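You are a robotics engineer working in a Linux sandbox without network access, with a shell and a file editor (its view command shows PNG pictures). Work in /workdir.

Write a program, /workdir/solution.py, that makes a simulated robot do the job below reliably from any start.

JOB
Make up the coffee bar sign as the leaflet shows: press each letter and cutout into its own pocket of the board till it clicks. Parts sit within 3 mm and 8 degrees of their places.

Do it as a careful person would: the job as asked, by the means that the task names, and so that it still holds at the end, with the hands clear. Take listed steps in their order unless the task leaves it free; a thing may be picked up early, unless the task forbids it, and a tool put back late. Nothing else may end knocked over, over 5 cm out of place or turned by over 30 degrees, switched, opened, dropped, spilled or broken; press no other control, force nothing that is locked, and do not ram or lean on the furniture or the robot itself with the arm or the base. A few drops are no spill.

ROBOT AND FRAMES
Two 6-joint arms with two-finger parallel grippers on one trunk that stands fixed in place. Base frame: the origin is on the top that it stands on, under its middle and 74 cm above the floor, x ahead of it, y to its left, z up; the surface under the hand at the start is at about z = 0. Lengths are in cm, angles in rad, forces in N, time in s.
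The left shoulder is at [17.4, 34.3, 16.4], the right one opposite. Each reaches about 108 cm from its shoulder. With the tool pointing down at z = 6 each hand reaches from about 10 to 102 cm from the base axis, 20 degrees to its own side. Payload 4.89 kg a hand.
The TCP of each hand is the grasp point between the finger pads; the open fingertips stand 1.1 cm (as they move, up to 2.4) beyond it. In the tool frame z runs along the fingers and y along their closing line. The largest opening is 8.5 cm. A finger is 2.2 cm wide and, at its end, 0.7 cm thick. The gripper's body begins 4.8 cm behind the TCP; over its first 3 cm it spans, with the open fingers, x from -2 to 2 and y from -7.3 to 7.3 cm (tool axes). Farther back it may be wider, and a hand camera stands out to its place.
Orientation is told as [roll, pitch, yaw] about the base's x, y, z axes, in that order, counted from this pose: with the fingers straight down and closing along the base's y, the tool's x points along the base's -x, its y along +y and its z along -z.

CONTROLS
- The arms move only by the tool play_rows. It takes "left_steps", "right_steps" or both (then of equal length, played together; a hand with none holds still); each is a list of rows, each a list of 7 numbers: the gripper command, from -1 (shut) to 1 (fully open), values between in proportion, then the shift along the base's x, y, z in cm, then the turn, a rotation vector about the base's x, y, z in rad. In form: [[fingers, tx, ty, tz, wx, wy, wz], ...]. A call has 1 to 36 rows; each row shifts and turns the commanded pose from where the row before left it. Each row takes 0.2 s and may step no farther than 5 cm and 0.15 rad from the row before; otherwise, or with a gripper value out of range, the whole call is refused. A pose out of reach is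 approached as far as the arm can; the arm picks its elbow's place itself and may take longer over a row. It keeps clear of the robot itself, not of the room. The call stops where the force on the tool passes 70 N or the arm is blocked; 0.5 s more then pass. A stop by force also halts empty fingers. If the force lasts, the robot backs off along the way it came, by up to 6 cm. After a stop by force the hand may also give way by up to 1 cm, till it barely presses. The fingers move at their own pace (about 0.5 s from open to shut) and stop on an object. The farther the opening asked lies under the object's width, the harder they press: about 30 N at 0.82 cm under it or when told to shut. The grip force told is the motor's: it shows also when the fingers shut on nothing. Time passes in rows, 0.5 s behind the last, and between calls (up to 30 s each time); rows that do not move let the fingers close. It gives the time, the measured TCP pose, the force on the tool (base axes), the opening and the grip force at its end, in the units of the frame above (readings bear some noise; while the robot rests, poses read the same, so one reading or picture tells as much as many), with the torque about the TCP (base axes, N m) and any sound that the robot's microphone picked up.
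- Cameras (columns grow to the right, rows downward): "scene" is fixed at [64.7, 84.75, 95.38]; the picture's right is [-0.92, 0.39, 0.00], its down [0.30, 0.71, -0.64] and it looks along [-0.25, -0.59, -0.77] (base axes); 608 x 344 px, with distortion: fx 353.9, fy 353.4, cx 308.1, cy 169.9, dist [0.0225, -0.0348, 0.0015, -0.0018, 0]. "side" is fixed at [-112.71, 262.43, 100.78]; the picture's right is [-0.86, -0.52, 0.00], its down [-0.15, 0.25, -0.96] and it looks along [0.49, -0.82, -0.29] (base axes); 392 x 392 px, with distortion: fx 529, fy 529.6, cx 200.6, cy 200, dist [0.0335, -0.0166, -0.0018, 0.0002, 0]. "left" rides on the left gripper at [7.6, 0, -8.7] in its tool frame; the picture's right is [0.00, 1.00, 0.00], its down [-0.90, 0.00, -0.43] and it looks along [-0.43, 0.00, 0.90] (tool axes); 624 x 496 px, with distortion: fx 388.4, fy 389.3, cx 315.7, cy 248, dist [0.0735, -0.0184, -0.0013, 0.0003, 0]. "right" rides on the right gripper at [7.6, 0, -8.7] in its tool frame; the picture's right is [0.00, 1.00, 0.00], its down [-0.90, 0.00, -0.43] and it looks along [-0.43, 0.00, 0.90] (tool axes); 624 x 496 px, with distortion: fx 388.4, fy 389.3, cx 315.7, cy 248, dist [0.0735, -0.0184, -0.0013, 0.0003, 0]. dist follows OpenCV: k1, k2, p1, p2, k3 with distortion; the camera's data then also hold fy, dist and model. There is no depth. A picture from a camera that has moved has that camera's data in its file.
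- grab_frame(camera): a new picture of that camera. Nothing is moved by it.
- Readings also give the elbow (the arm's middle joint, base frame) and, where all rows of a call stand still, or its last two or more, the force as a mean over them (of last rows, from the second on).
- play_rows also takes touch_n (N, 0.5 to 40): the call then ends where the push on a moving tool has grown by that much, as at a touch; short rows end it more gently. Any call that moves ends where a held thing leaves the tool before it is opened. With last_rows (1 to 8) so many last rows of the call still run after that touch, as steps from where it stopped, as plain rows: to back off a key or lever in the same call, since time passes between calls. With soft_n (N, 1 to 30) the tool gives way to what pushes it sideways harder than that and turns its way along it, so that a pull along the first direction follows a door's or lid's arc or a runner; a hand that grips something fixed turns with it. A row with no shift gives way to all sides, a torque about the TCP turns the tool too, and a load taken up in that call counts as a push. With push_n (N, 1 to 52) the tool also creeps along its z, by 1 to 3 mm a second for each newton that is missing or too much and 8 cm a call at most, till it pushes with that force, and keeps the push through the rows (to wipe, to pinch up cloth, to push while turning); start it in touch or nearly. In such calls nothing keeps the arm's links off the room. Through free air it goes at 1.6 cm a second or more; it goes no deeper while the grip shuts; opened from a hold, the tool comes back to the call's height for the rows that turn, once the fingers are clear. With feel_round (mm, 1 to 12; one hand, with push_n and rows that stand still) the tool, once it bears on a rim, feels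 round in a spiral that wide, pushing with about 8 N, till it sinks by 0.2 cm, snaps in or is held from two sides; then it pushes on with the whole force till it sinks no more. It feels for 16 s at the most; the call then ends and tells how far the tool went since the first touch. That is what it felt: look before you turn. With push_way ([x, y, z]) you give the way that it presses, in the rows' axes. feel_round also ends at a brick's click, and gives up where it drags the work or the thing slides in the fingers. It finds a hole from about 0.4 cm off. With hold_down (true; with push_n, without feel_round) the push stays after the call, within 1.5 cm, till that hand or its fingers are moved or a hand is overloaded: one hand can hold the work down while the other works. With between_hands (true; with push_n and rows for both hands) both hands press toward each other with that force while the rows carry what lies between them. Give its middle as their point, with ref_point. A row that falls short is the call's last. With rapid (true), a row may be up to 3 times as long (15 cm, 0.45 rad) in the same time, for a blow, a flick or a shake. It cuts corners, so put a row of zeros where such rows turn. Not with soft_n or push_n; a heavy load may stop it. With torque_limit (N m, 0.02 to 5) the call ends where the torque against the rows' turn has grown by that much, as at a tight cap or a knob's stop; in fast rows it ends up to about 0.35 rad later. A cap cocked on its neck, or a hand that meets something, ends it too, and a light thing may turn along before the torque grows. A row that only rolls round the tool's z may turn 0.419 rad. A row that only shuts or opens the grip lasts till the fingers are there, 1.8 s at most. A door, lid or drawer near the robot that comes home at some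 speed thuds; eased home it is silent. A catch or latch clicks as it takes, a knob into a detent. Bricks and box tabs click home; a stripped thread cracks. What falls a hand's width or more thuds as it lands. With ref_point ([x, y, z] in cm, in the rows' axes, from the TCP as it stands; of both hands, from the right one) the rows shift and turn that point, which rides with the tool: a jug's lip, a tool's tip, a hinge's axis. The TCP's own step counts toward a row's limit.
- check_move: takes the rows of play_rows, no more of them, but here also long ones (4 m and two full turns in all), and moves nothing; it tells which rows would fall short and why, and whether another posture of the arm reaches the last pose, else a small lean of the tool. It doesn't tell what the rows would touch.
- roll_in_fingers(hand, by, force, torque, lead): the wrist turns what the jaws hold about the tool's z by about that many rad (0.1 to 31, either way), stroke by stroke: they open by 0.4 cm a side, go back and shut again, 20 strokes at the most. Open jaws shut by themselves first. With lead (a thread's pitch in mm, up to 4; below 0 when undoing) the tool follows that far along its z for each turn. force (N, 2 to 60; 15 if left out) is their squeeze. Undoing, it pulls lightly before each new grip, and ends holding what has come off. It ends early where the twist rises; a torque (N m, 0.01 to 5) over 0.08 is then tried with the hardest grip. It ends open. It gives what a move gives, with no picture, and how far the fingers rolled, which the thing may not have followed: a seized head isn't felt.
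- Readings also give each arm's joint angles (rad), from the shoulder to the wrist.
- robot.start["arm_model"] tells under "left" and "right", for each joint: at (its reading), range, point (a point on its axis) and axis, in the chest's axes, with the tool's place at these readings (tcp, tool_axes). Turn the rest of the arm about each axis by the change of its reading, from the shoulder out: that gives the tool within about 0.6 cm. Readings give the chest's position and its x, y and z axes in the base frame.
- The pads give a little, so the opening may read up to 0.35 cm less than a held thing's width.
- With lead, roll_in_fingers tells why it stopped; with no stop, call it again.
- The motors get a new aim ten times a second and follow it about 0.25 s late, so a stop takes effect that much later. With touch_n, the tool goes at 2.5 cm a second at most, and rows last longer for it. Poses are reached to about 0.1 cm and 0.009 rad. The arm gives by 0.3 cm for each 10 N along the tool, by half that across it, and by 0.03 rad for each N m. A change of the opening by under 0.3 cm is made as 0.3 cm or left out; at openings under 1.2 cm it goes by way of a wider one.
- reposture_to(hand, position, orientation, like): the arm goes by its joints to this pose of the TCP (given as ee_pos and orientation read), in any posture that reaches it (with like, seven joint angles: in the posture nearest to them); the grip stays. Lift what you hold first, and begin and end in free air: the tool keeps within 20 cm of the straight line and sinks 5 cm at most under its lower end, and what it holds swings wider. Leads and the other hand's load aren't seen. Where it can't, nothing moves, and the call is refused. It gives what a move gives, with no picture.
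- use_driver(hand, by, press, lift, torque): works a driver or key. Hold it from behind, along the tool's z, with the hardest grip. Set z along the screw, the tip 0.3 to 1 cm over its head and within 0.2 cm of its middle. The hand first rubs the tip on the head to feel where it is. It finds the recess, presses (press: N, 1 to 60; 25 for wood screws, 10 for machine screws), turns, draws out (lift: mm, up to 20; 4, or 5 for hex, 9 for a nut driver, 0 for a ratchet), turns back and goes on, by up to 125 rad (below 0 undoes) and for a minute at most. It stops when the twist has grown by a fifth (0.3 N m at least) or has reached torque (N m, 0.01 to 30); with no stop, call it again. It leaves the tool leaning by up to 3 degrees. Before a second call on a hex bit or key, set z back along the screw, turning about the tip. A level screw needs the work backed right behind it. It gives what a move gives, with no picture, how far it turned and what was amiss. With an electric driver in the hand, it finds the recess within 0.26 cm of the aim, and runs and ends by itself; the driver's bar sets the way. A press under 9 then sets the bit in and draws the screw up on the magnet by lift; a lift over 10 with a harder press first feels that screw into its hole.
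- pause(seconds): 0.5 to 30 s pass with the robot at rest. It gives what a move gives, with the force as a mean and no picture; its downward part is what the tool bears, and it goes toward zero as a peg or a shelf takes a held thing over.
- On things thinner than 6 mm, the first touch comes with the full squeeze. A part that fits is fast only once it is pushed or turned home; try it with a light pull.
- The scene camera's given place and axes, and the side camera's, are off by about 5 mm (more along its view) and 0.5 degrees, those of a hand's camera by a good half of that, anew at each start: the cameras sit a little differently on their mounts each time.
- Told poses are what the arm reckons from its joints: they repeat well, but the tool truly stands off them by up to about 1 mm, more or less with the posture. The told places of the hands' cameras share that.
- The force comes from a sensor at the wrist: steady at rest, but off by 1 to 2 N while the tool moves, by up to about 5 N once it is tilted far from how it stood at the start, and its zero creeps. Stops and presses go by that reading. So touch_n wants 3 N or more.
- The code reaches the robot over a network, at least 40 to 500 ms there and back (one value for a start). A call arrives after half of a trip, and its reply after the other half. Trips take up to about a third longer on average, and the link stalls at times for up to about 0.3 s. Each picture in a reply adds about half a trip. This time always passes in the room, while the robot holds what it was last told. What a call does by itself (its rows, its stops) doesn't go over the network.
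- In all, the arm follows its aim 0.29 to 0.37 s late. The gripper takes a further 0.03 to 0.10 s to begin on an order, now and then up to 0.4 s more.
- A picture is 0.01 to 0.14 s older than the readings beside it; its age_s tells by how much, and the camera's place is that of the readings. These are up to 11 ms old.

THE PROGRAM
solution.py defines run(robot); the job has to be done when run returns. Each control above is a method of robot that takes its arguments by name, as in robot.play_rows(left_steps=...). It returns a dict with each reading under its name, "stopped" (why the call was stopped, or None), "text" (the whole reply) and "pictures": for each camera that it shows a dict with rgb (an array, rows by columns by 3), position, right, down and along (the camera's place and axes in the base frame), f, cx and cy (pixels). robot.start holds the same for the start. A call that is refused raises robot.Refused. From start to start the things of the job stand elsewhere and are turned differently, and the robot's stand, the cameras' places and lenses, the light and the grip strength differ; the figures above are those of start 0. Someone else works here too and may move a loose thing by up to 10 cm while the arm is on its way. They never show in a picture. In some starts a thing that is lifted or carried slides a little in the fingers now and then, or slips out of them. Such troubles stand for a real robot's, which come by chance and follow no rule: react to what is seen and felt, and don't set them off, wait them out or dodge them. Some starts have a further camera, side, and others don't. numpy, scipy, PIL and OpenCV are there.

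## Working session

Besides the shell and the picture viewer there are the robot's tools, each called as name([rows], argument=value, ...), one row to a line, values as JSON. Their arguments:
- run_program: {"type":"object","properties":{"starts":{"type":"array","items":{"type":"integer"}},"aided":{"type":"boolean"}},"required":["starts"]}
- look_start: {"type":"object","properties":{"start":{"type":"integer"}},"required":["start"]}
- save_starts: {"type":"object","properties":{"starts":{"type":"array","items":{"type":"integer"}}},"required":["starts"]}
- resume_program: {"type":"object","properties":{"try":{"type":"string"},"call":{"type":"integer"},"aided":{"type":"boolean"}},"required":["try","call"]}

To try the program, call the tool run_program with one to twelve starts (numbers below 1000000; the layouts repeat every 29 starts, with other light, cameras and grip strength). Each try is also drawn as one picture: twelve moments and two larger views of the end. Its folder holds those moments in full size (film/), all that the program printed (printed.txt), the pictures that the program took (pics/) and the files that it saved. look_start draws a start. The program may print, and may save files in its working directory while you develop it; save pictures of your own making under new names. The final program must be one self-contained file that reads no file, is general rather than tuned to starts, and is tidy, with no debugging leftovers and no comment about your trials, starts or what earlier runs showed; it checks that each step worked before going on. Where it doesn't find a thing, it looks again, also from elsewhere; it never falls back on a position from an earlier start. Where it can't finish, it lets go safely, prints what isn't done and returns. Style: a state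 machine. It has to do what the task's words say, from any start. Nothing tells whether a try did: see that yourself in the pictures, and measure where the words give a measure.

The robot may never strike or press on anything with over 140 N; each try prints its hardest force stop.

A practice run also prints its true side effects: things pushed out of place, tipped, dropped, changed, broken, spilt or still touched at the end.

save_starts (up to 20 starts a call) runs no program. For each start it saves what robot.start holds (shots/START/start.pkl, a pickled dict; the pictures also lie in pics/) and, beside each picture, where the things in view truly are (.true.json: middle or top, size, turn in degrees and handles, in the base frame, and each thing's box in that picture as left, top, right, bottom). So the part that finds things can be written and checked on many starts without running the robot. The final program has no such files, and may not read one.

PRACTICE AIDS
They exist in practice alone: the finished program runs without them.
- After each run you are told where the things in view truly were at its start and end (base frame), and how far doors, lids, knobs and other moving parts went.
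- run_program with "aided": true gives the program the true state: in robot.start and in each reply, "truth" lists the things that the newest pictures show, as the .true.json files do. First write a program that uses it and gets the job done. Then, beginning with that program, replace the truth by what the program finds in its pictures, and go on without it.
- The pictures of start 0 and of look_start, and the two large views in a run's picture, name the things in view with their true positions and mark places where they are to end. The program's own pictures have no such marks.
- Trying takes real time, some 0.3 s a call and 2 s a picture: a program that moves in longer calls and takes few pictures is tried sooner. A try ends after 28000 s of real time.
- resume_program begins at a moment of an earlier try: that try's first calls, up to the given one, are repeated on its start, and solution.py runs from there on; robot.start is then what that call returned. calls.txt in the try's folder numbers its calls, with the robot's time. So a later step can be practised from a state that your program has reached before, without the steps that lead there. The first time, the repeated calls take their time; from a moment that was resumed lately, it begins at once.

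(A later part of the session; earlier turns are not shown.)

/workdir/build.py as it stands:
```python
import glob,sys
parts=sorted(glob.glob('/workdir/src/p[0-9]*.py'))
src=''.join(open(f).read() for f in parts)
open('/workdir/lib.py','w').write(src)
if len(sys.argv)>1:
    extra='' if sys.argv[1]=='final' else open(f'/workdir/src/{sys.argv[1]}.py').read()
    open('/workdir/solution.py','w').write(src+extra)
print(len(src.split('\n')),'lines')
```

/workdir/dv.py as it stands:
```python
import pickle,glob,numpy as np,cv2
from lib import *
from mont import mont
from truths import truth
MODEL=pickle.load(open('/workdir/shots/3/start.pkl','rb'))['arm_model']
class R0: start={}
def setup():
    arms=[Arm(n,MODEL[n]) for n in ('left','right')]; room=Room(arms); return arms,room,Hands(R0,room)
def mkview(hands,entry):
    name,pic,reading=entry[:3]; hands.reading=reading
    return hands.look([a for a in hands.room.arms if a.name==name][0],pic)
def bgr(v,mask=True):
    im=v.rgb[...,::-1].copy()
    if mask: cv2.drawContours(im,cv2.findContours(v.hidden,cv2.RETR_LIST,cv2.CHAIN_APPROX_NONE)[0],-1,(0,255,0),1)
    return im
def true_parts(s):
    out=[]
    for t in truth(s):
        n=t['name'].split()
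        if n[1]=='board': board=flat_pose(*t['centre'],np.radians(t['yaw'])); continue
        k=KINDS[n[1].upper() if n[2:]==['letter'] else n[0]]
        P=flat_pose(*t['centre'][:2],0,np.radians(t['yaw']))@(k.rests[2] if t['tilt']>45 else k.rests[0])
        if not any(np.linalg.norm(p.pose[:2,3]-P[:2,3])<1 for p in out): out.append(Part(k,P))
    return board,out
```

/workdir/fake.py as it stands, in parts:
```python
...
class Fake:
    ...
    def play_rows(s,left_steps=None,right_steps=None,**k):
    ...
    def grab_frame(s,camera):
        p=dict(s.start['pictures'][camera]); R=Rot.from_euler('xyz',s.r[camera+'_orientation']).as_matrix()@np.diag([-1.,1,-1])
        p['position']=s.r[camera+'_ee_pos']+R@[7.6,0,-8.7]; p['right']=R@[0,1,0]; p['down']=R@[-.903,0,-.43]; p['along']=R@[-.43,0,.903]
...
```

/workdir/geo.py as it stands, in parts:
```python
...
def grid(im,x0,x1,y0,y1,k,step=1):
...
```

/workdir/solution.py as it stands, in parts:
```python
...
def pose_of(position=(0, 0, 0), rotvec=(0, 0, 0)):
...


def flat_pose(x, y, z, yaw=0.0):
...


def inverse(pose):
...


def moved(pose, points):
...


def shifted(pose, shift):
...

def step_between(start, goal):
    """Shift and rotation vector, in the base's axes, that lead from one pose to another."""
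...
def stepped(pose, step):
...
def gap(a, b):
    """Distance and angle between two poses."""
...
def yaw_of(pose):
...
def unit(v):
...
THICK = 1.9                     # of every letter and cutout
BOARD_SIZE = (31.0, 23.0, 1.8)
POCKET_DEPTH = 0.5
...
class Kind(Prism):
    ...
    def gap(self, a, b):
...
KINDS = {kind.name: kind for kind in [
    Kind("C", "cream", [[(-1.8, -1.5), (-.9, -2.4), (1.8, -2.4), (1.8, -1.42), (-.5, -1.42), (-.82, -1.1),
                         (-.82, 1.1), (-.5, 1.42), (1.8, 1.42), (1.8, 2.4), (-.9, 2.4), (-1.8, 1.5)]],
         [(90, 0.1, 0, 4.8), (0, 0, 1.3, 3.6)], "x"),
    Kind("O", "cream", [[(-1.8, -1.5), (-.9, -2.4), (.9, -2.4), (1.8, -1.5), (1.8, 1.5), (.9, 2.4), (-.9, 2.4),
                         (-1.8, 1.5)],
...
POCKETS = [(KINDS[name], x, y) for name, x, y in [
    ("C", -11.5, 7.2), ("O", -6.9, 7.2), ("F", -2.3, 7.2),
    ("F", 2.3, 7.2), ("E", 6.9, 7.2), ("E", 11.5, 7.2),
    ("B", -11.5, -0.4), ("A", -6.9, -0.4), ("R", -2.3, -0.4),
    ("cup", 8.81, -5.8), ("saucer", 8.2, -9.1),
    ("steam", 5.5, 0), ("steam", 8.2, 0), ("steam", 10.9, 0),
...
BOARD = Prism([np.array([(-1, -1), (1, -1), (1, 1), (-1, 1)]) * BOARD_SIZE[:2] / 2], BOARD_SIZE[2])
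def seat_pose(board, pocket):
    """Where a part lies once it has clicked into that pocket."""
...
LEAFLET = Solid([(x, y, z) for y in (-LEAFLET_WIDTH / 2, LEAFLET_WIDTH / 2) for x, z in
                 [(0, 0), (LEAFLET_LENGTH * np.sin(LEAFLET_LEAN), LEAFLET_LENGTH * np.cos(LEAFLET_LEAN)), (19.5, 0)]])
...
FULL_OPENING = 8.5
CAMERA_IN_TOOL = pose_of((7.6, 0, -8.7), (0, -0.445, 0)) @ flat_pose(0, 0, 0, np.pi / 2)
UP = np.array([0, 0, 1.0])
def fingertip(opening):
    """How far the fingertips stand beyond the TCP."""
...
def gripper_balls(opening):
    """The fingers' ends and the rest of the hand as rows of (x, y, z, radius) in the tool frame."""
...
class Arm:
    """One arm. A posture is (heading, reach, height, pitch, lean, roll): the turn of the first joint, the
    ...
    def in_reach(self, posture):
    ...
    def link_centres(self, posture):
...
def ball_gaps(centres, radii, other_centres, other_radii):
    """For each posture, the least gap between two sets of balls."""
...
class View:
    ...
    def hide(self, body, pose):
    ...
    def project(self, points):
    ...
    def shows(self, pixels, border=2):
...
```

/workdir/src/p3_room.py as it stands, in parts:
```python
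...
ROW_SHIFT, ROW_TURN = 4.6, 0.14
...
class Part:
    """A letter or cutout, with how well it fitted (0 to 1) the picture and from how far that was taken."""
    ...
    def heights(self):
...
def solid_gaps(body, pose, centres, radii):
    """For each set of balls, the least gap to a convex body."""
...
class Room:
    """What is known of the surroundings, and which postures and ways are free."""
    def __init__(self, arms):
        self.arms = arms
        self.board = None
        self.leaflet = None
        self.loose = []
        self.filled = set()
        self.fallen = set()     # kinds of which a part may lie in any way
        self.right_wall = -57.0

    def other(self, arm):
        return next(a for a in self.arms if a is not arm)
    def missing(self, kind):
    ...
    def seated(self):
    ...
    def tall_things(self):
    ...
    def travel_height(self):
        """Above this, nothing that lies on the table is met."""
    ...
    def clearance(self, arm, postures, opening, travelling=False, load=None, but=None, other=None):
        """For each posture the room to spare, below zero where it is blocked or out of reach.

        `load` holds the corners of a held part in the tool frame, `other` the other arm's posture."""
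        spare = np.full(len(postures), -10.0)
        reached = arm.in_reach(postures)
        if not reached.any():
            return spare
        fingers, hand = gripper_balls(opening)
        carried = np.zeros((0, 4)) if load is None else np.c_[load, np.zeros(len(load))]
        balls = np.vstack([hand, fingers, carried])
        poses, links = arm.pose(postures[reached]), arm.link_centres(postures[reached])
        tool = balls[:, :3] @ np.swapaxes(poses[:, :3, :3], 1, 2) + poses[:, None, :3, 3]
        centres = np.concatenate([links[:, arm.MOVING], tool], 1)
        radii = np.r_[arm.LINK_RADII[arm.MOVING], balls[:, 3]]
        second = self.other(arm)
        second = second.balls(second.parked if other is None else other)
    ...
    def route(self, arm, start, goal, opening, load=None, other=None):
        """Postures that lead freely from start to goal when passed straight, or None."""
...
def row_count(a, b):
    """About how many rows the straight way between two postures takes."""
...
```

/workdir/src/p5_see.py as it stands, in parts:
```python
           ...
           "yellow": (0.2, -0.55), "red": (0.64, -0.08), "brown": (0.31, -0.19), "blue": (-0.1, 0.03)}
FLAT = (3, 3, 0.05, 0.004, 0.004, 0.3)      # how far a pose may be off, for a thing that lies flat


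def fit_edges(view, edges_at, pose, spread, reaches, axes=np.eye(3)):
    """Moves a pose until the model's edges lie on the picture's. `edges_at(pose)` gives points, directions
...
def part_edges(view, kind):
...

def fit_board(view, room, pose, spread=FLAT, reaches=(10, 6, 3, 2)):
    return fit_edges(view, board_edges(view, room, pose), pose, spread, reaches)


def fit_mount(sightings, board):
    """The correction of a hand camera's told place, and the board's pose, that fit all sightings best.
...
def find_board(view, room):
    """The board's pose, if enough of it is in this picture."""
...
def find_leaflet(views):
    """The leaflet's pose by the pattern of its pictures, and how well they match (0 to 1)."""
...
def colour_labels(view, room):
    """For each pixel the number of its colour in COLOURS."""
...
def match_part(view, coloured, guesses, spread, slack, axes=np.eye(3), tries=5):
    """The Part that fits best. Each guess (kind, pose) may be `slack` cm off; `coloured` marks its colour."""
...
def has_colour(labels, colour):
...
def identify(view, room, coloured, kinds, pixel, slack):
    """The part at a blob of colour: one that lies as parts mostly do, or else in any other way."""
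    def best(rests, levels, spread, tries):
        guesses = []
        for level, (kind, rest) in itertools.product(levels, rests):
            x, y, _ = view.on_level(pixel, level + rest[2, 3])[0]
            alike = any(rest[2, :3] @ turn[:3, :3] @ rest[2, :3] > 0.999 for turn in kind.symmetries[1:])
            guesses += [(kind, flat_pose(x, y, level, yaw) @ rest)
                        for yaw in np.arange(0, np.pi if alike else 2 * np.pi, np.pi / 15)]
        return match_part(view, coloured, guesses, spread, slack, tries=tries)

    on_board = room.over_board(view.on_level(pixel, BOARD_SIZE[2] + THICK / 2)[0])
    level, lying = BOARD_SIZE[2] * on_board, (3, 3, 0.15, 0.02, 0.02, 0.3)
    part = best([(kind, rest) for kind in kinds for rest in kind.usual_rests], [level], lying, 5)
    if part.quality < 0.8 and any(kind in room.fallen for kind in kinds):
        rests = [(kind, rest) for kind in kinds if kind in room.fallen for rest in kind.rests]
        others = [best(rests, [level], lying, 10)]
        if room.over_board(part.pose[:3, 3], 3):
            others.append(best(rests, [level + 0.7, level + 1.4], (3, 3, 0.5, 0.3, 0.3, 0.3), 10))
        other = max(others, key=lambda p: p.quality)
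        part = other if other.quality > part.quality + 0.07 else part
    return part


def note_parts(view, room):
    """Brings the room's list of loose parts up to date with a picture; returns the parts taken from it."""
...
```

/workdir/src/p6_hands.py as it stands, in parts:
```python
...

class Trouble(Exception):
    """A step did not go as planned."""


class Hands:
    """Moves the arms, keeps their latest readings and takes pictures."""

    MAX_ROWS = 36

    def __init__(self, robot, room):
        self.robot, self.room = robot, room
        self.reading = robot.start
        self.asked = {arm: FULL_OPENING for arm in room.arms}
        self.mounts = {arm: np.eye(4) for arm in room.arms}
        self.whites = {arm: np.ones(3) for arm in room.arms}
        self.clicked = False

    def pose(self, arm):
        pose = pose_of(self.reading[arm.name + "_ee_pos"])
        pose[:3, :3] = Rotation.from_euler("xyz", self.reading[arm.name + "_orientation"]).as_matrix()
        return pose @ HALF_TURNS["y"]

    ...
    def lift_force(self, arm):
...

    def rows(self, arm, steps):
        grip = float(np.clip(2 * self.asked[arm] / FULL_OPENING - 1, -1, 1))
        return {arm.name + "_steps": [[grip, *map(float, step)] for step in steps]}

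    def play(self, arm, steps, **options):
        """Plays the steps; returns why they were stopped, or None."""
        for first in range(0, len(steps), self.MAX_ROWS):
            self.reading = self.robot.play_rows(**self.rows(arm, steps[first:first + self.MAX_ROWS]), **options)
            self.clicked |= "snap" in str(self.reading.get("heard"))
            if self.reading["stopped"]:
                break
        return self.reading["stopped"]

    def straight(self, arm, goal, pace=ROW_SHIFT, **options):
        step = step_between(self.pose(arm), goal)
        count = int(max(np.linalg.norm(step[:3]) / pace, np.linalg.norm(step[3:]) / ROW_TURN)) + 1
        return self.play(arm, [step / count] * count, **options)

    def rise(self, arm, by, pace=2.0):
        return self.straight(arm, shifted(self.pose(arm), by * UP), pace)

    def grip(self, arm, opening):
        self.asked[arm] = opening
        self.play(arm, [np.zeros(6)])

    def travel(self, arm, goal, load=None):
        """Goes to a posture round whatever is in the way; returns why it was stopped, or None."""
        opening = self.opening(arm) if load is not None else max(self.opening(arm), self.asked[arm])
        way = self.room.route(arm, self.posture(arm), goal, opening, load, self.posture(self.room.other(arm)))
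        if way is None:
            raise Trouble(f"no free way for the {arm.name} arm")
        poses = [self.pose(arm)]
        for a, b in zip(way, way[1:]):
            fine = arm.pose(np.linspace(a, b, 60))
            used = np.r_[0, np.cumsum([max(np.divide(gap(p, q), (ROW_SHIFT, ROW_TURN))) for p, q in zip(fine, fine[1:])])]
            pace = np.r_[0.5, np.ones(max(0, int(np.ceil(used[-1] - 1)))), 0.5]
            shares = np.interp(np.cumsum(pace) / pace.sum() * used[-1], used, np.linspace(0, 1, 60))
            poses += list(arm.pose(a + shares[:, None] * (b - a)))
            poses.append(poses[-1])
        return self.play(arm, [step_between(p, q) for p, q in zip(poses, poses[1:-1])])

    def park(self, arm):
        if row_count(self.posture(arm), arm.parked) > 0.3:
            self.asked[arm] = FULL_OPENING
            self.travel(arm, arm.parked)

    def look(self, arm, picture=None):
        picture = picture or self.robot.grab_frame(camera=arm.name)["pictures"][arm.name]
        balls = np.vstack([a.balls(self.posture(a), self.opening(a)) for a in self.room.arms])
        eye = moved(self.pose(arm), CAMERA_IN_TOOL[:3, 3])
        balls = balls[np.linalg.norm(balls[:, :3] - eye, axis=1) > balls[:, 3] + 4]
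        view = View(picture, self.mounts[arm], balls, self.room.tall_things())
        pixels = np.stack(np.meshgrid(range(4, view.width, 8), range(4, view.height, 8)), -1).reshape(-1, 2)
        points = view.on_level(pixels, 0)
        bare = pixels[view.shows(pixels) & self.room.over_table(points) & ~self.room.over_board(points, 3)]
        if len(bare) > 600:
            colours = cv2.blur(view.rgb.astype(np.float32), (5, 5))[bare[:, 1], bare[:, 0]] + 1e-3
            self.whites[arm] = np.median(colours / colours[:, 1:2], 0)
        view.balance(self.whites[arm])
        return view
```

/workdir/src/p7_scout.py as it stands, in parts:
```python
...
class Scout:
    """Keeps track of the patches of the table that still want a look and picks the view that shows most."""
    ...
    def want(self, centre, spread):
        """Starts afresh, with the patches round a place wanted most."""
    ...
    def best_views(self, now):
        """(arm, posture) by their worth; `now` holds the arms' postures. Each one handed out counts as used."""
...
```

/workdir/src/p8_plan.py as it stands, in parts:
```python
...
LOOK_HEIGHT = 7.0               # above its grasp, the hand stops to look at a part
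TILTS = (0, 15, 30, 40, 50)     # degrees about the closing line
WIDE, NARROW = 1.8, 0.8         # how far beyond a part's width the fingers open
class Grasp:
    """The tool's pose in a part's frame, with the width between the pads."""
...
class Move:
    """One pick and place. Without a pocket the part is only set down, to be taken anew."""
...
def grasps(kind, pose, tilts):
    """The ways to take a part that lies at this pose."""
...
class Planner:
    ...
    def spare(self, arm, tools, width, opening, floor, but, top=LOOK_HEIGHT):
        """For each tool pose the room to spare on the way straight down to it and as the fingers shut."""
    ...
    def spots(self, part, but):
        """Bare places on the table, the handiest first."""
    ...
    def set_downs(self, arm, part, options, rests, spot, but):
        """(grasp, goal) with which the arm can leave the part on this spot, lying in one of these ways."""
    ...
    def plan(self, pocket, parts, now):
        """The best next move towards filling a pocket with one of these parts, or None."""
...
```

```bash
cd /workdir && sed -i 's/TILTS = (0, 15, 30, 40, 50) /TILTS = (0, 15, 35, 45, 55) /' src/p8_plan.py && python build.py; timeout 570 python t_plan.py 1
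```

```text
1284 lines
0 C:L35/35>L sa:L>L55/35>L 3s
1 F:L35/35>L E:L15/15>L sa:L55/35>L 3s
2 F:L15/15w3.6>L R:R35/35w3.6>R sa:L15/15w1.9>R55/35>L 4s
3 C:L35/35>L E:Lw3.6>Ln E:L15/15>L A:L15/15>L sa:L55/35>L 4s
4 F:L15/15>L R:L15/15>L cu:L35/35w5.75>L sa:L55/35>L st:L35/35>L 4s
5 C:L15/15w3.6>R sa:L55/35>L 3s
6 F:L15/15>R E:R15/15>R B:R15/15>R sa:R55/35>R 4s
7 E:L35/35w3.6>L A:L15/15>L R:R15/15w3.6>R sa:L55/35>L 3s
8 C:Lw3.6>L B:L15/15w3.6>R sa:L>L55/35>L be:L15/15>L 4s
9 F:Lw3.6>L F:L15/15>L E:L15/15>L sa:L55/35>L be:L15/15>L 3s
10 A:R15/15>R sa:L55/35>L st:R35/35w1.4>R 2s
11 F:L15/15w3.6>L cu:L15/15 sa:L>L55/35>L15/15 st:L15/15>L 3s
12 O:R35/35>R F:R15/15>R cu:R15/15>R sa:R>R55/35>R 5s
13 F:Rw3.6>R F:R15/15>R sa:L55/35>L 4s
14 sa:R55/35>R st:L15/15w1.4>L 3s
15 C:L15/15>L F:L15/15w3.6>L sa:L55/35>R st:R15/15>R 3s
16 O:L35/35>L F:L35/35>L R:R15/15w3.6>R sa:L55/35>L 4s
17 O:R15/15w3.6>R F:R15/15 F:Rw0.98 E:Rw3.6 sa:L15/15>L55/35>L st:L15/15>L be:L35/35>L 5s
18 O:L15/15>L F:L35/35>L sa:L55/35n>L 3s
19 sa:R55/35>R st:R15/15>R 2s
20 sa:L55/35>L st:L15/15w1.4>L be:R15/15>R 3s
21 O:R15/15>R sa:L55/35>L be:R35/35>R 3s
22 C:R15/15>R sa:L55/35>L 2s
23 C:Rw3.6>L F:R15/15w3.6>R sa:L55/35>L 3s
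24 sa:L>L55/35>L st:L15/15>L 4s
25 E:R35/35>R sa:R55/35>R st:R15/15w1.4>R 3s
26 O:R15/15>R F:R15/15>R F:L15/15w3.6>L sa:R55/35>R st:R35/35>R 4s
27 F:L35/35>L B:L15/15w3.6>L sa:L>L55/35>L st:L15/15>L st:L35/35>L 6s
28 C:L15/15w3.6>L F:R15/15>R E:Rw3.6>R R:R15/15>R sa:R>L55/35>L st:L15/15>L 6s
```

```bash
cd /workdir && python - <<'E'
s=open('src/p6_hands.py').read()
s=s.replace('''class Hands:
''','''class Slipped(Exception):
    """The held part has left the fingers."""


class Hands:
''')
s=s.replace('''        self.clicked = False

''','''        self.clicked = False

    def postures(self):
        return {arm: self.posture(arm) for arm in self.room.arms}

''',1)
a=s.index('    def rows(self'); b=s.index('    def look(self')
s=s[:a]+'''    def play(self, arm, steps, **options):
        """Plays the steps; returns why they were stopped, or None."""
        grip = float(np.clip(2 * self.asked[arm] / FULL_OPENING - 1, -1, 1))
        rows = [[grip, *map(float, step)] for step in steps]
        for first in range(0, len(rows), self.MAX_ROWS):
            self.reading = self.robot.play_rows(**{arm.name + "_steps": rows[first:first + self.MAX_ROWS]}, **options)
            self.clicked |= "snap" in str(self.reading.get("heard"))
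            if self.asked[arm] == 0 and self.opening(arm) < 0.4:
                raise Slipped
            if self.reading["stopped"]:
                break
        return self.reading["stopped"]

    def steps_through(self, arm, *legs):
        """Steps along straight legs, each given as (pose at its end, cm per row)."""
        steps, pose = [], self.pose(arm)
        for goal, pace in legs:
            step, pose = step_between(pose, goal), goal
            count = int(max(np.linalg.norm(step[:3]) / pace, np.linalg.norm(step[3:]) / ROW_TURN)) + 1
            steps += [step / count] * count
        return steps

    def straight(self, arm, goal, pace=2.0, **options):
        return self.play(arm, self.steps_through(arm, (goal, pace)), **options)

    def rise(self, arm, by):
        if by > 0.05:
            self.straight(arm, shifted(self.pose(arm), by * UP))

    def clear(self, arm, load=None):
        """Rises till the hand and its load are above all that lies on the table."""
        balls = np.vstack(gripper_balls(min(self.opening(arm), self.asked[arm] or FULL_OPENING)))
        lowest = (moved(self.pose(arm), balls[:, :3])[:, 2] - balls[:, 3]).min()
        if load is not None:
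            lowest = min(lowest, moved(self.pose(arm), load)[:, 2].min())
        if lowest < self.room.travel_height():
            self.rise(arm, self.room.travel_height() + 0.4 - lowest)

    def unload(self, arm):
        """Backs off by as much as the arm has given under its push."""
        for _ in range(3):
            if self.lift_force(arm) > 5:
                self.rise(arm, GIVE * self.lift_force(arm))

    def grip(self, arm, opening):
        self.asked[arm] = opening
        self.play(arm, [np.zeros(6)])

    def travel(self, arm, goal, load=None):
        """Goes to a posture round whatever is in the way."""
        self.clear(arm, load)
        opening = max(self.opening(arm), self.asked[arm])
        way = self.room.route(arm, self.posture(arm), goal, opening, load, self.posture(self.room.other(arm)))
        if way is None:
            self.room.barred.append((arm, goal))
            raise Trouble(f"the {arm.name} arm has no free way")
        poses = [self.pose(arm)]
        for a, b in zip(way, way[1:]):
            fine = arm.pose(np.linspace(a, b, 60))
            used = np.r_[0, np.cumsum([max(np.divide(gap(p, q), (ROW_SHIFT, ROW_TURN))) for p, q in zip(fine, fine[1:])])]
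            pace = np.r_[0.5, np.ones(max(0, int(np.ceil(used[-1] - 1)))), 0.5]
            shares = np.interp(np.cumsum(pace) / pace.sum() * used[-1], used, np.linspace(0, 1, 60))
            poses += list(arm.pose(a + shares[:, None] * (b - a)))
            poses.append(poses[-1])
        self.play(arm, [step_between(p, q) for p, q in zip(poses, poses[1:-1])])
        self.confirm(arm, poses[-1])

    def confirm(self, arm, goal):
        distance, angle = gap(self.pose(arm), goal)
        if distance > 0.7 or angle > 0.06:
            self.room.barred.append((arm, arm.posture(goal)))
            raise Trouble(f"the {arm.name} arm fell short of its goal")

    def park(self, arm):
        if row_count(self.posture(arm), arm.parked) > 0.3:
            self.travel(arm, arm.parked)

    def go_look(self, arm, posture):
        """A picture from this posture, with the fingers wide and the other arm out of the way."""
        self.park(self.room.other(arm))
        self.clear(arm)
        self.asked[arm] = FULL_OPENING
        self.travel(arm, posture)
        return self.look(arm)

'''+s[b:]
s=s.replace('''class Trouble(''','''GIVE = 0.035                    # cm that an arm yields for each newton


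class Trouble(''')
open('src/p6_hands.py','w').write(s)

s=open('src/p3_room.py').read()
s=s.replace('''        self.right_wall = -57.0
''','''        self.right_wall = -57.0
        self.barred = []        # (arm, posture) that turned out to be beyond reach
''')
s=s.replace('''        reached = arm.in_reach(postures)
''','''        reached = arm.in_reach(postures)
        for barred_arm, posture in self.barred:
            reached &= (barred_arm is not arm) | (row_count(postures, posture) > 0.7)
''')
open('src/p3_room.py','w').write(s)

s=open('src/p7_scout.py').read()
s+='''
    def views_of(self, arm, point, distance, start):
        """Postures in which the camera has a point in plain sight, each from as new a side as can be."""
        room, second = self.room, self.room.other(arm)
        sight = CAMERA_IN_TOOL[:3, :3] @ unit(np.array([0, -0.15, 1]))
        tool_at_point = pose_of(-CAMERA_IN_TOOL[:3, 3] - distance * sight)
        yaws, tilts = (grid.ravel() for grid in np.meshgrid(np.arange(16) * np.pi / 8, (0, 0.4, -0.3, 0.75)))
        tools = np.array([flat_pose(*point, yaw) @ pose_of(rotvec=(0, np.pi + tilt, 0)) @ tool_at_point
                          for yaw, tilt in zip(yaws, tilts)])
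        postures, eyes = arm.posture(tools), (tools @ CAMERA_IN_TOOL)[:, None, :3, 3]
        rays, radii = point + np.linspace(0.35, 0.9, 8)[:, None] * (eyes - point), np.full(8, 1.5)
        links = np.vstack([a.link_centres(a.parked)[:3] for a in (arm, second)])
        free = np.min([room.clearance(arm, postures, FULL_OPENING, travelling=True) - 0.3,
                       ball_gaps(rays, radii, links, np.tile(arm.LINK_RADII[:3], 2))]
                      + [solid_gaps(body, pose, rays, radii) for body, pose in room.tall_things()], 0) > 0
        novelty = np.full(len(yaws), 2.2)
        while free.any():
            cost = row_count(start, postures) + 30 * np.abs(tilts) - 30 * novelty
            best = np.where(free, cost, np.inf).argmin()
            start, free[best] = postures[best], False
            novelty = np.minimum(novelty, np.arccos(np.cos(yaws - yaws[best])))
            yield start
'''
open('src/p7_scout.py','w').write(s)
E
cat > src/p9_job.py <<'E'


# ---------------------------------------------------------------- the job

MAX_SETBACKS = 7                # for one pocket, before it is left empty
MAX_LOOKS = 10                  # at a part, before a grasp
PRESS = 22.0                    # N


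class Job:
    """The state machine. Each state is a method that returns the next one."""

    def __init__(self, robot):
        self.refused = robot.Refused
        self.room = Room([Arm(name, robot.start["arm_model"][name]) for name in ("left", "right")])
        self.hands = Hands(robot, self.room)
        self.scout = Scout(self.room)
        self.planner = Planner(self.room)
        self.arm = self.room.arms[0]
        self.calibrated = set()
        self.setbacks = np.zeros(len(POCKETS), int)
        self.reasons = {}       # pocket: what last went wrong with it
        self.pocket = 0
        self.move = None
        self.held = None        # the held part's pose in the tool frame
        self.target = None      # the tool's pose that seats it
        self.in_sight = []      # the parts in the picture taken from where the hand now stands
        self.last_place = None  # of a part that is being looked for
        self.looks = 0
        self.inspections = 0

    def run(self):
        state = self.survey
        while state is not None:
            try:
                state = state()
            except Slipped:
                state = self.lost_hold
            except (Trouble, self.refused) as trouble:
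                state = self.after_trouble(state, trouble)
        self.report()

    @property
    def kind(self):
        return POCKETS[self.pocket][0]

    def candidates(self):
        return [part for part in self.room.loose if part.kind is self.kind]

    def setback(self, reason):
        self.setbacks[self.pocket] += 1
        self.reasons[self.pocket] = reason

    def after_trouble(self, state, trouble):
        self.setback(str(trouble))
        if state == self.finish or self.setbacks.max() > 2 * MAX_SETBACKS:
            return None
        if self.held is not None:
            return self.let_go if state in (self.put_aside, self.set_down) else self.put_aside
        if self.room.leaflet is None:
            return self.survey if self.setbacks.max() < 3 else self.finish
        return self.choose

    # ---- looking

    def note(self, view):
        room = self.room
        self.scout.note(view)
        found = note_parts(view, room)
        room.right_wall = min([room.right_wall] + [part.pose[1, 3] - 26 for part in found if part.quality > 0.6])
        return found

    def look_round(self):
        """A picture from above of whatever the scout wants most."""
        for self.arm, posture in self.scout.best_views(self.hands.postures()):
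            return self.hands.go_look(self.arm, posture)
        raise Trouble("there is no free place to look from")

    def looks_at(self, point, distance, count, arms=None):
        """Pictures of a point from different sides."""
        for arm in arms or (self.arm, self.room.other(self.arm)):
            for posture in itertools.islice(self.scout.views_of(arm, point, distance, self.hands.posture(arm)), count):
                self.arm, count = arm, count - 1
                yield self.hands.go_look(arm, posture)

    def survey(self):
        """Finds the board and the leaflet from high above, and then the parts."""
        room, hands = self.room, self.hands
        balls = room.arms[1].balls(hands.posture(room.arms[1]))
        room.right_wall = min(room.right_wall, (balls[:, 1] - balls[:, 3]).min() - 1)
        for arm in room.arms:
            hands.rise(arm, Scout.HIGH + 2 - hands.pose(arm)[2, 3])
        self.scout.want(np.array([32, 0]), 40)
        views = []
        while room.board is None:
            if len(views) == 10:
                raise Trouble("the board was not found")
            views.append(self.look_round())
            room.board = find_board(views[-1], room)
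        middle = room.board[1, 3]
        room.right_wall = min(room.right_wall, middle - 70)
        for aside in (0, 15, -15):
            views += self.looks_at(np.array([60, middle + aside, 10]), 46, 1)
            leaflet, score = find_leaflet(views[-4:])
            if score > 0.38:
                break
        else:
            raise Trouble("the leaflet was not found")
        room.leaflet = leaflet
        self.scout.want(room.board[:3, 3], 45)
        for view in views:
            view.hide(LEAFLET, leaflet)
            self.note(view)
        for _ in range(9):
            sure = [part.kind for part in room.loose if part.quality > 0.55]
            if all(sure.count(kind) >= room.missing(kind) for kind in KINDS.values()):
                break
            self.note(self.look_round())
        return self.choose

    def calibrate(self):
        """Finds out how the hand's camera sits, from the board as seen from several sides."""
        room, arm, sightings = self.room, self.move.arm, []
        for view in self.looks_at(room.board[:3, 3], 27, 5, [arm]):
            pose, share, count = fit_board(view, room, room.board, (2, 2, 0.5, 0.015, 0.015, 0.1), (14, 9, 5, 3, 2))
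            if share > 0.6 and count > 100:
                sightings.append((view.told, inverse(view.camera) @ pose))
            if len(sightings) == 3:
                break
        if len(sightings) < 2:
            return self.find_board_again
        self.hands.mounts[arm], room.board = fit_mount(sightings, room.board)
        self.calibrated.add(arm)
        return self.approach

    def find_board_again(self):
        self.setback("the board was not where it had been")
        for view in self.looks_at(self.room.board[:3, 3], 42, 4):
            board = find_board(view, self.room)
            if board is not None:
                self.room.board = board
                return self.choose
        raise Trouble("the board was not found")

    def search(self):
        """Looks for a part round the place where it last was, then all over the table."""
        def views():
            if self.last_place is not None:
                yield from self.looks_at(self.last_place, 30, 3)
            for _ in range(14):
                yield self.look_round()

        self.scout.want(self.room.board[:3, 3] if self.last_place is None else self.last_place, 40)
        for number, view in enumerate(views()):
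            if number == 6:
                self.room.fallen.add(self.kind)
            self.note(view)
            if self.candidates():
                return self.approach
        self.setbacks[self.pocket] += MAX_SETBACKS // 2
        raise Trouble("the part was not found")

    # ---- fetching a part

    def choose(self):
        """The next pocket in the leaflet's order."""
        waiting = [i for i in range(len(POCKETS)) if i not in self.room.filled and self.setbacks[i] < MAX_SETBACKS]
        if not waiting:
            return self.inspect
        self.pocket, self.in_sight, self.looks = waiting[0], [], 0
        return self.approach

    def approach(self):
        """Goes above a part and looks, till the picture shows the part below the hand."""
        hands = self.hands
        if not self.candidates():
            return self.search
        move = self.move = self.planner.plan(self.pocket, self.candidates(), hands.postures())
        if move is None:
            self.last_place = self.candidates()[0].pose[:3, 3] if self.candidates() else None
            self.room.loose = [part for part in self.room.loose if part.kind is not self.kind]
            raise Trouble("no hand can bring the part to its pocket")
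        if move.arm not in self.calibrated:
            return self.calibrate
        above = shifted(move.pick, LOOK_HEIGHT * UP)
        distance, angle = gap(hands.pose(move.arm), above)
        if move.part in self.in_sight and move.part.quality > 0.5 and distance < 1.2 and angle < 0.25:
            return self.take
        self.looks += 1
        if self.looks > MAX_LOOKS:
            raise Trouble("the part could not be made out")
        self.arm, self.last_place = move.arm, move.part.pose[:3, 3]
        hands.park(self.room.other(self.arm))
        hands.clear(self.arm)
        hands.asked[self.arm] = move.opening
        hands.travel(self.arm, self.arm.posture(above))
        self.in_sight = self.note(hands.look(self.arm))
        return self.approach

    def take(self):
        """Sinks round the part, makes sure that it is between the fingers and grips it."""
        hands, arm, move = self.hands, self.arm, self.move
        self.in_sight, hands.asked[arm] = [], move.opening
        steps = hands.steps_through(arm, (shifted(move.pick, 4 * UP), 0.5), (move.pick, 0.5))
        if hands.play(arm, steps, touch_n=6):
            hands.rise(arm, 3)
            raise Trouble("the fingers met something on the way down")
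        hands.confirm(arm, move.pick)
        pose, share, _ = fit_edges(view := hands.look(arm), part_edges(view, self.kind), move.part.pose, LYING, NEAR)
        distance, angle = gap(pose, move.part.pose)
        if share < 0.55 or distance > 0.45 or angle > 0.15:
            return self.approach
        self.held = inverse(hands.pose(arm)) @ pose
        self.room.loose.remove(move.part)
        hands.grip(arm, 0)
        if not -0.5 < hands.opening(arm) - move.grasp.width < 0.35:
            return self.lost_hold
        return self.carry

    def load(self):
        return moved(self.held, self.kind.corners)

    def carry(self):
        """Brings the part, low above the table, over the place where it is to go."""
        goal = self.move.goal
        rise = self.room.travel_height() + 0.3 - Part(self.kind, goal).heights()[0]
        self.hands.travel(self.arm, self.arm.posture(shifted(goal @ self.move.grasp.tool, rise * UP)), self.load())
        return self.set_down if self.move.pocket is None else self.align

    def look_at_held(self):
        """A picture in which the held part is measured and then left out."""
        view, tool = self.hands.look(self.arm), self.hands.pose(self.arm)
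        pose = fit_held(view, self.room, self.kind, tool, self.held)
        if pose is None:
            raise Trouble("the part could not be made out in the fingers")
        self.held = inverse(tool) @ pose
        view.hide(self.kind, pose)
        return view

    def set_down(self):
        """Leaves the part on the table, so that it can be taken in a better way."""
        hands, arm, move = self.hands, self.arm, self.move
        self.note(self.look_at_held())
        tool = move.goal @ inverse(self.held)
        if gap(tool, move.goal @ move.grasp.tool)[1] > 0.3:
            tool = move.goal @ move.grasp.tool
        tool = shifted(tool, -moved(tool, self.load())[:, 2].min() * UP)
        hands.play(arm, hands.steps_through(arm, (shifted(tool, 0.5 * UP), 0.5), (tool, 0.12)), touch_n=4)
        hands.unload(arm)
        self.room.loose.append(Part(self.kind, hands.pose(arm) @ self.held))
        self.held = None
        hands.grip(arm, move.grasp.width + NARROW)
        hands.clear(arm)
        return self.approach

    # ---- seating it

    def align(self):
        """Measures the part and the board in one picture and works out where the tool has to go."""
        room, arm = self.room, self.arm
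        view = self.look_at_held()
        board, share, count = fit_board(view, room, room.board, (0.5, 0.5, 0.06, 0.003, 0.003, 0.02), NEAR)
        if share < 0.55 or count < 30:
            self.calibrated.discard(arm)
            raise Trouble("the pocket could not be made out")
        room.board = flat_pose(*board[:2, 3], BOARD.half, yaw_of(board))
        seats = [seat_pose(board, self.pocket) @ turn @ inverse(self.held) for turn in self.kind.symmetries]
        self.target = min(seats, key=lambda tool: gap(tool, self.hands.pose(arm))[1])
        width = self.move.grasp.width
        if self.planner.spare(arm, self.target[None], width, width + NARROW, BOARD_SIZE[2] - 0.15, None, 3)[0] < -0.15:
            raise Trouble("the part has slid too far in the fingers")
        return self.insert

    def depth(self):
        """How far the held part reaches into its pocket."""
        return self.target[2, 3] + POCKET_DEPTH - self.hands.pose(self.arm)[2, 3]

    def insert(self):
        """Lowers the part into its pocket and presses till it clicks."""
        hands, arm = self.hands, self.arm
        ready = shifted(self.target, (POCKET_DEPTH + 0.3) * UP)
        hands.clicked = False
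        level = shifted(self.target, (hands.pose(arm)[2, 3] - self.target[2, 3]) * UP)
        met = hands.play(arm, hands.steps_through(arm, (level, 0.5), (ready, 0.5)), touch_n=6)
        for _ in range(3):
            if met or np.linalg.norm((hands.pose(arm) - ready)[:2, 3]) < 0.03:
                break
            hands.straight(arm, ready)
        if not met:
            hands.play(arm, [(0, 0, -0.12, 0, 0, 0)] * 10, touch_n=4)
            still = [np.zeros(6)] * 4
            if not hands.clicked and self.depth() > 0.12:
                hands.play(arm, still, push_n=PRESS, push_way=[0, 0, -1])
            if not hands.clicked and self.depth() < 0.3:
                hands.play(arm, still, push_n=PRESS, push_way=[0, 0, -1], feel_round=4)
        hands.unload(arm)
        if hands.clicked or self.depth() > 0.3:
            return self.release
        self.setback("the part did not go into its pocket")
        hands.clear(arm, self.load())
        return self.align if self.setbacks[self.pocket] % 3 else self.put_aside

    def release(self):
        self.held = None
        self.hands.grip(self.arm, self.move.grasp.width + NARROW)
        self.hands.clear(self.arm)
        self.room.filled.add(self.pocket)
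        self.last_place = None
        return self.choose if self.hands.clicked else self.press_home

    def press_home(self):
        """Presses with the fingertips on a part that lies in its pocket but has not clicked."""
        room, hands = self.room, self.hands
        seat = seat_pose(room.board, self.pocket)
        pressings = self.planner.pressings(self.pocket, hands.postures())
        if not pressings:
            raise Trouble("no hand can press the part home")
        self.arm, tool, opening = pressings[0]
        hands.park(room.other(self.arm))
        hands.clear(self.arm)
        hands.asked[self.arm] = opening
        hands.travel(self.arm, self.arm.posture(shifted(tool, 2 * UP)))
        hands.clicked = False
        hands.straight(self.arm, shifted(tool, -0.4 * UP), 0.2, touch_n=4)
        hands.play(self.arm, [np.zeros(6)] * 6, push_n=PRESS + 10, push_way=[0, 0, -1])
        hands.unload(self.arm)
        proud = hands.pose(self.arm)[2, 3] - tool[2, 3]
        hands.rise(self.arm, 2)
        if not hands.clicked and abs(proud) > 0.2:
            room.filled.discard(self.pocket)
            room.fallen.add(self.kind)
            self.last_place = seat[:3, 3]
            raise Trouble("the part did not click")
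        return self.choose

    # ---- mishaps

    def lost_hold(self):
        """The fingers hold nothing, or hold the part askew: they open, and the part is looked for."""
        self.setback("the part slipped from the fingers")
        self.room.fallen.add(self.kind)
        self.last_place = np.r_[self.hands.pose(self.arm)[:2, 3], THICK / 2]
        self.held = None
        self.hands.grip(self.arm, self.move.opening)
        self.hands.rise(self.arm, 4)
        for view in self.looks_at(self.last_place, 30, 3):
            if any(part.kind is self.kind and np.linalg.norm(part.pose[:3, 3] - self.last_place) < 15
                   for part in self.note(view)):
                break
        return self.choose

    def put_aside(self):
        self.move = self.planner.aside(self.move, self.hands.pose(self.arm), self.held)
        if self.move is None:
            raise Trouble("there is no free place for the part")
        self.room.fallen.add(self.kind)
        return self.carry

    def let_go(self):
        """Lowers the part till it rests on something, and opens."""
        hands, arm = self.hands, self.arm
        hands.straight(arm, shifted(hands.pose(arm), -moved(hands.pose(arm), self.load())[:, 2].min() * UP), 0.3, touch_n=4)
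        hands.unload(arm)
        return self.lost_hold

    # ---- the end

    def inspect(self):
        """Looks the sign over and takes up again any pocket whose part is not seated."""
        room = self.room
        self.inspections += 1
        if self.inspections > 4:
            return self.finish
        doubtful = set(room.filled)
        for view in self.looks_at(room.board[:3, 3], 32, 4):
            board, share, _ = fit_board(view, room, room.board, (0.5, 0.5, 0.06, 0.003, 0.003, 0.02))
            if share > 0.5:
                doubtful -= {i for i in doubtful if is_seated(view, board, i)}
            if not doubtful:
                return self.finish
        self.pocket = min(doubtful)
        return self.press_home

    def finish(self):
        for arm in (self.arm, self.room.other(self.arm)):
            self.hands.park(arm)
        return None

    def report(self):
        for i, (kind, _, _) in enumerate(POCKETS):
            if i not in self.room.filled:
                print(f"Not done: the {kind.name} of pocket {i + 1}; {self.reasons.get(i, 'its turn never came')}.")
        print(f"{len(self.room.filled)} of {len(POCKETS)} parts are seated.")


def run(robot):
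    Job(robot).run()
E
python - <<'E'
s=open('/workdir/src/p5_see.py').read()
s=s.replace('''FLAT = (3, 3, 0.05, 0.004, 0.004, 0.3)      # how far a pose may be off, for a thing that lies flat
''','''LYING = (3, 3, 0.15, 0.02, 0.02, 0.3)       # how far a guessed pose may be off, for a part at rest
NEAR = (14, 9, 5, 3, 2)                     # pixels within which edges are sought, round by round, from close by
''').replace('def fit_board(view, room, pose, spread=FLAT, reaches','def fit_board(view, room, pose, spread, reaches')
s=s.replace('''    level, lying = BOARD_SIZE[2] * on_board, (3, 3, 0.15, 0.02, 0.02, 0.3)
''','''    level = BOARD_SIZE[2] * on_board
''').replace('[level], lying,','[level], LYING,')
s+='''

def fit_held(view, room, kind, tool, held):
    """The pose of the part in the fingers, which may have slid or swung since it was at `held`."""
    axes, spread = tool[:3, :3], (0.3, 0.2, 0.1, 0.02, 0.03, 0.1)
    pose, share, _ = fit_edges(view, part_edges(view, kind), tool @ held, spread, NEAR, axes)
    if share < 0.8:
        guesses = [(kind, tool @ pose_of((0, 0, sunk)) @ stepped(held, np.array([0, 0, 0, 0, swing, 0])))
                   for sunk in (-0.4, 0, 0.4, 0.8) for swing in np.arange(-0.6, 0.61, 0.15)]
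        coloured = has_colour(colour_labels(view, room), kind.colour)
        slid = match_part(view, coloured, guesses, (0.5, 0.2, 0.5, 0.03, 0.3, 0.1), 1.2, axes, 8).pose
        slid, slid_share, _ = fit_edges(view, part_edges(view, kind), slid, (0.5, 0.2, 0.5, 0.03, 0.3, 0.1), NEAR[2:], axes)
        if slid_share > share + 0.05:
            pose, share = slid, slid_share
    return pose if share > 0.5 else None


def is_seated(view, board, pocket):
    kind, seat = POCKETS[pocket][0], seat_pose(board, pocket)
    if view.shows(view.project(moved(seat, kind.corners))).mean() < 0.9:
        return False
    pose, share, _ = fit_edges(view, part_edges(view, kind), seat, (0.5, 0.5, 0.02, 0.01, 0.01, 0.2), (6, 4, 2))
    distance, angle = gap(pose, seat)
    return share > 0.55 and distance < 0.17 and angle < 0.1
'''
open('/workdir/src/p5_see.py','w').write(s)
s=open('/workdir/src/p8_plan.py').read()
s+='''
    def aside(self, move, tool, held):
        """A move that leaves a part, which is already held, on a bare spot; or None."""
        part = Part(move.part.kind, tool @ held)
        grasp = Grasp(inverse(held), move.grasp.width, 0)
        rest = max((rest @ turn for rest in part.kind.rests for turn in part.kind.symmetries),
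                   key=lambda rest: rest[2, :3] @ part.pose[2, :3])
        for lift, spot in itertools.product((0, 0.5), self.spots(part, None)[:12]):
            goals = [goal for _, goal in self.set_downs(move.arm, part, [grasp], [rest], spot + lift * UP, None)]
            if goals:
                return Move(move.arm, part, grasp, move.opening, min(goals, key=lambda goal: gap(goal, part.pose)[1]))
        return None

    def pressings(self, pocket, now):
        """(arm, tool pose, opening) with which both fingertips rest on a seated part, the handiest first."""
        kind, seat = POCKETS[pocket][0], seat_pose(self.room.board, pocket)
        found = []
        for grasp, arm in itertools.product(grasps(kind, seat, TILTS[:3]), self.room.arms):
            opening, tool = max(grasp.width - 1.8, 0.1), seat @ grasp.tool
            corner = tool[2, 3] + fingertip(opening) * tool[2, 2] - 1.1 * abs(tool[2, 0])
            tool = shifted(tool, (seat[2, 3] + THICK / 2 - corner) * UP)
            postures = arm.posture(np.array([shifted(tool, rise * UP) for rise in (0.3, 2)]))
            if grasp.width == kind.grips[0][2] and self.room.clearance(arm, postures, opening).min() > 0:
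                found.append((grasp.cost + 0.3 * row_count(now[arm], postures[1]), arm, tool, opening))
        return [entry[1:] for entry in sorted(found, key=lambda entry: entry[0])]
'''
open('/workdir/src/p8_plan.py','w').write(s)
E
cat > src/dev_log.py <<'E'


def run(robot):
    import pickle, time, traceback
    job = Job(robot); hands = job.hands; room = job.room
    log = open('log.txt', 'w')
    def say(*a): print(*a, file=log, flush=True)
    r2 = lambda v, n=2: np.round(np.asarray(v, float), n).tolist()
    G = globals(); count = [0]; shots = []
    play0 = hands.play
    def play(arm, steps, **o):
        try: return play0(arm, steps, **o)
        finally:
            r = hands.reading; p = hands.pose(arm)
            extra = '' if job.target is None or job.held is None or cur[0] != 'insert' else f' off {r2(step_between(job.target, p), 3)}'
            say(f"   play {arm.name[0]} n={len(steps)} {o or ''} t={r['time_s']} at {r2(p[:3, 3])} F={r2(r[arm.name + '_force'], 1)} op={r[arm.name + '_opening']}{extra} {r['stopped'] or ''} {r.get('heard') or ''}")
            if 'feel_round' in o or (r['stopped'] and 'touch_n' not in o): say('      ', r['text'][:600].replace('\n', ' | '))
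            for k in ('truth',):
                if k in r: last_truth[0] = r[k]
    hands.play = play; last_truth = [None]
    look0 = hands.look
    def look(arm, picture=None):
        rep = robot.grab_frame(camera=arm.name); pic = rep['pictures'][arm.name]
        v = look0(arm, pic); count[0] += 1
        shots.append(dict(n=count[0], arm=arm.name, pic={**pic, 'rgb': cv2.imencode('.png', pic['rgb'])[1]}, state=cur[0], pocket=job.pocket, held=job.held, board=room.board, leaflet=room.leaflet,
                          filled=set(room.filled), fallen={k.name for k in room.fallen}, mount=hands.mounts[arm], white=hands.whites[arm], truth=rep.get('truth'),
                          part=None if job.move is None else job.move.part.pose,
                          reading={k: x for k, x in hands.reading.items() if k not in ('pictures', 'truth', 'text')}))
        say(f'   look #{count[0]} {arm.name}')
        return v
    hands.look = look
    def spy(name, show):
        f = G[name]
        def g(*a, **k):
            out = f(*a, **k); say('     ', name, show(out, *a)); return out
        G[name] = g
    spy('note_parts', lambda out, *a: ' '.join(f'{p.kind.name}:{p.quality:.2f}@{r2(p.pose[:2, 3], 1)}' + ('' if p.pose[2, 2] > .99 else f'z{r2(p.pose[2], 1)}') for p in out))
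    spy('find_leaflet', lambda out, *a: f'{r2(out[0][:2, 3], 1)} {yaw_of(out[0]):.2f} {out[1]:.2f}')
    spy('fit_board', lambda out, v, r, p, *a: f'{r2(step_between(p, out[0]), 3)} {out[1]:.2f} {out[2]:.0f}')
    spy('fit_mount', lambda out, *a: f'{r2(step_between(np.eye(4), out[0]), 3)} board {r2(out[1][:2, 3])}')
    spy('fit_held', lambda out, v, r, k, tool, held: None if out is None else r2(step_between(held, inverse(tool) @ out), 3))
    fe = G['fit_edges']
    def fit_edges_spy(view, edges, pose, spread, reaches, *a):
        out = fe(view, edges, pose, spread, reaches, *a)
        if reaches is NEAR and len(spread) == 6 and spread[2] in (0.15, 0.1): say(f'      near fit {r2(step_between(pose, out[0]), 3)} {out[1]:.2f} {out[2]:.0f}')
        return out
    G['fit_edges'] = fit_edges_spy
    sb = job.setback
    def setback(reason):
        say('!!! SETBACK', job.kind.name, reason); print(f"t={hands.reading['time_s']:.0f} #{count[0]} {job.kind.name}: {reason}"); sb(reason)
    job.setback = setback
    cur = ['']
    for name in 'survey calibrate find_board_again search choose approach take carry set_down align insert release press_home lost_hold put_aside let_go inspect finish'.split():
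        def wrap(f, name=name):
            def g():
                cur[0] = name; m = job.move
                say(f'{name} [{job.pocket} {job.kind.name}] cpu={time.process_time():.0f}' + (f' w={m.grasp.width} op={m.opening:.1f} pocket={m.pocket} tilt={np.degrees(np.arccos(-m.pick[2, 2].clip(-1, 1))):.0f}' if name == 'take' else ''))
                return f()
            return g
        setattr(job, name, wrap(getattr(job, name)))
    try: job.run()
    except Exception: print(traceback.format_exc()[-1500:])
    finally:
        pickle.dump(shots, open('shots.pkl', 'wb')); log.close()
        print('robot time', hands.reading['time_s'], 'pictures', count[0], 'cpu', round(time.process_time()))
E
python build.py dev_log && python -m pyflakes solution.py 2>&1 | head; python -c "import solution"
```

```text
1805 lines
python3.13: No module named pyflakes
```

run_program(starts=[119])

```text
start 119: the program ran to its end; ended at 653 s after 376 calls; force stops 0; side effects: none; picture: runs/010_start119/film.png
truly, at the start (base frame, cm): sign board middle [36.0, 0.0, 0.9], turned -90.0 degrees; cream c letter middle [10.4, 28.9, 1.0], turned -94.0 degrees; cream o letter middle [36.1, -26.3, 1.0], turned 112.0 degrees; cream f letter middle [23.1, -30.5, 1.0], turned -159.0 degrees; cream f letter middle [45.4, 40.3, 1.0], turned 59.0 degrees; cream e letter middle [21.6, 43.8, 1.0], turned 20.0 degrees; cream e letter middle [13.3, 4.9, 1.0], turned -51.0 degrees; yellow b letter middle [45.5, -25.8, 1.0], turned -68.0 degrees; yellow a letter middle [17.0, -22.4, 1.0], turned 28.0 degrees; yellow r letter middle [57.0, -30.5, 1.0], turned 7.0 degrees; cup cutout middle [36.3, 48.5, 1.0], turned 51.0 degrees; saucer cutout middle [6.9,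 16.4, 0.6], turned 35.0 degrees; steam cutout middle [25.6, -22.3, 1.0], turned 157.0 degrees; steam cutout middle [31.2, -38.5, 1.0], turned 139.0 degrees; steam cutout middle [34.2, 38.2, 1.0], turned -47.0 degrees; bean cutout middle [41.5, 19.9, 1.0], turned 101.0 degrees
truly, at the end (base frame, cm): sign board middle [36.1, 0.2, 0.9], turned -90.0 degrees; cream c letter middle [43.3, 11.7, 2.3], turned -90.0 degrees; cream o letter middle [43.3, 7.1, 2.3], turned 90.0 degrees; cream f letter middle [43.3, 2.5, 2.3], turned -89.0 degrees; cream f letter middle [43.3, -2.1, 2.3], turned -91.0 degrees; cream e letter middle [43.3, -11.3, 2.3], turned -90.0 degrees; cream e letter middle [43.3, -6.7, 2.3], turned -90.0 degrees; yellow b letter middle [35.7, 11.7, 2.3], turned -90.0 degrees; yellow a letter middle [35.7, 7.1, 2.3], turned -90.0 degrees; yellow r letter middle [35.7, 2.5, 2.3], turned -91.0 degrees; cup cutout middle [30.3, -8.6, 2.3], turned -90.0 degrees; saucer cutout middle [27.0, -8.0, 2.3], turned -90.0 degrees; steam cutout middle [36.1, -5.3, 2.3], turned -90.0 degrees; steam cutout middle [36.1, -8.0, 2.3], turned 91.0 degrees; steam cutout middle [36.1, -10.7, 2.3], turned -89.0 degrees; bean cutout middle [28.8, 10.2, 2.3], turned 90.0 degrees
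t=236 #31 E: the left arm fell short of its goal
t=267 #35 E: the right arm fell short of its goal
16 of 16 parts are seated.
robot time 652.8 pictures 80 cpu 40
```

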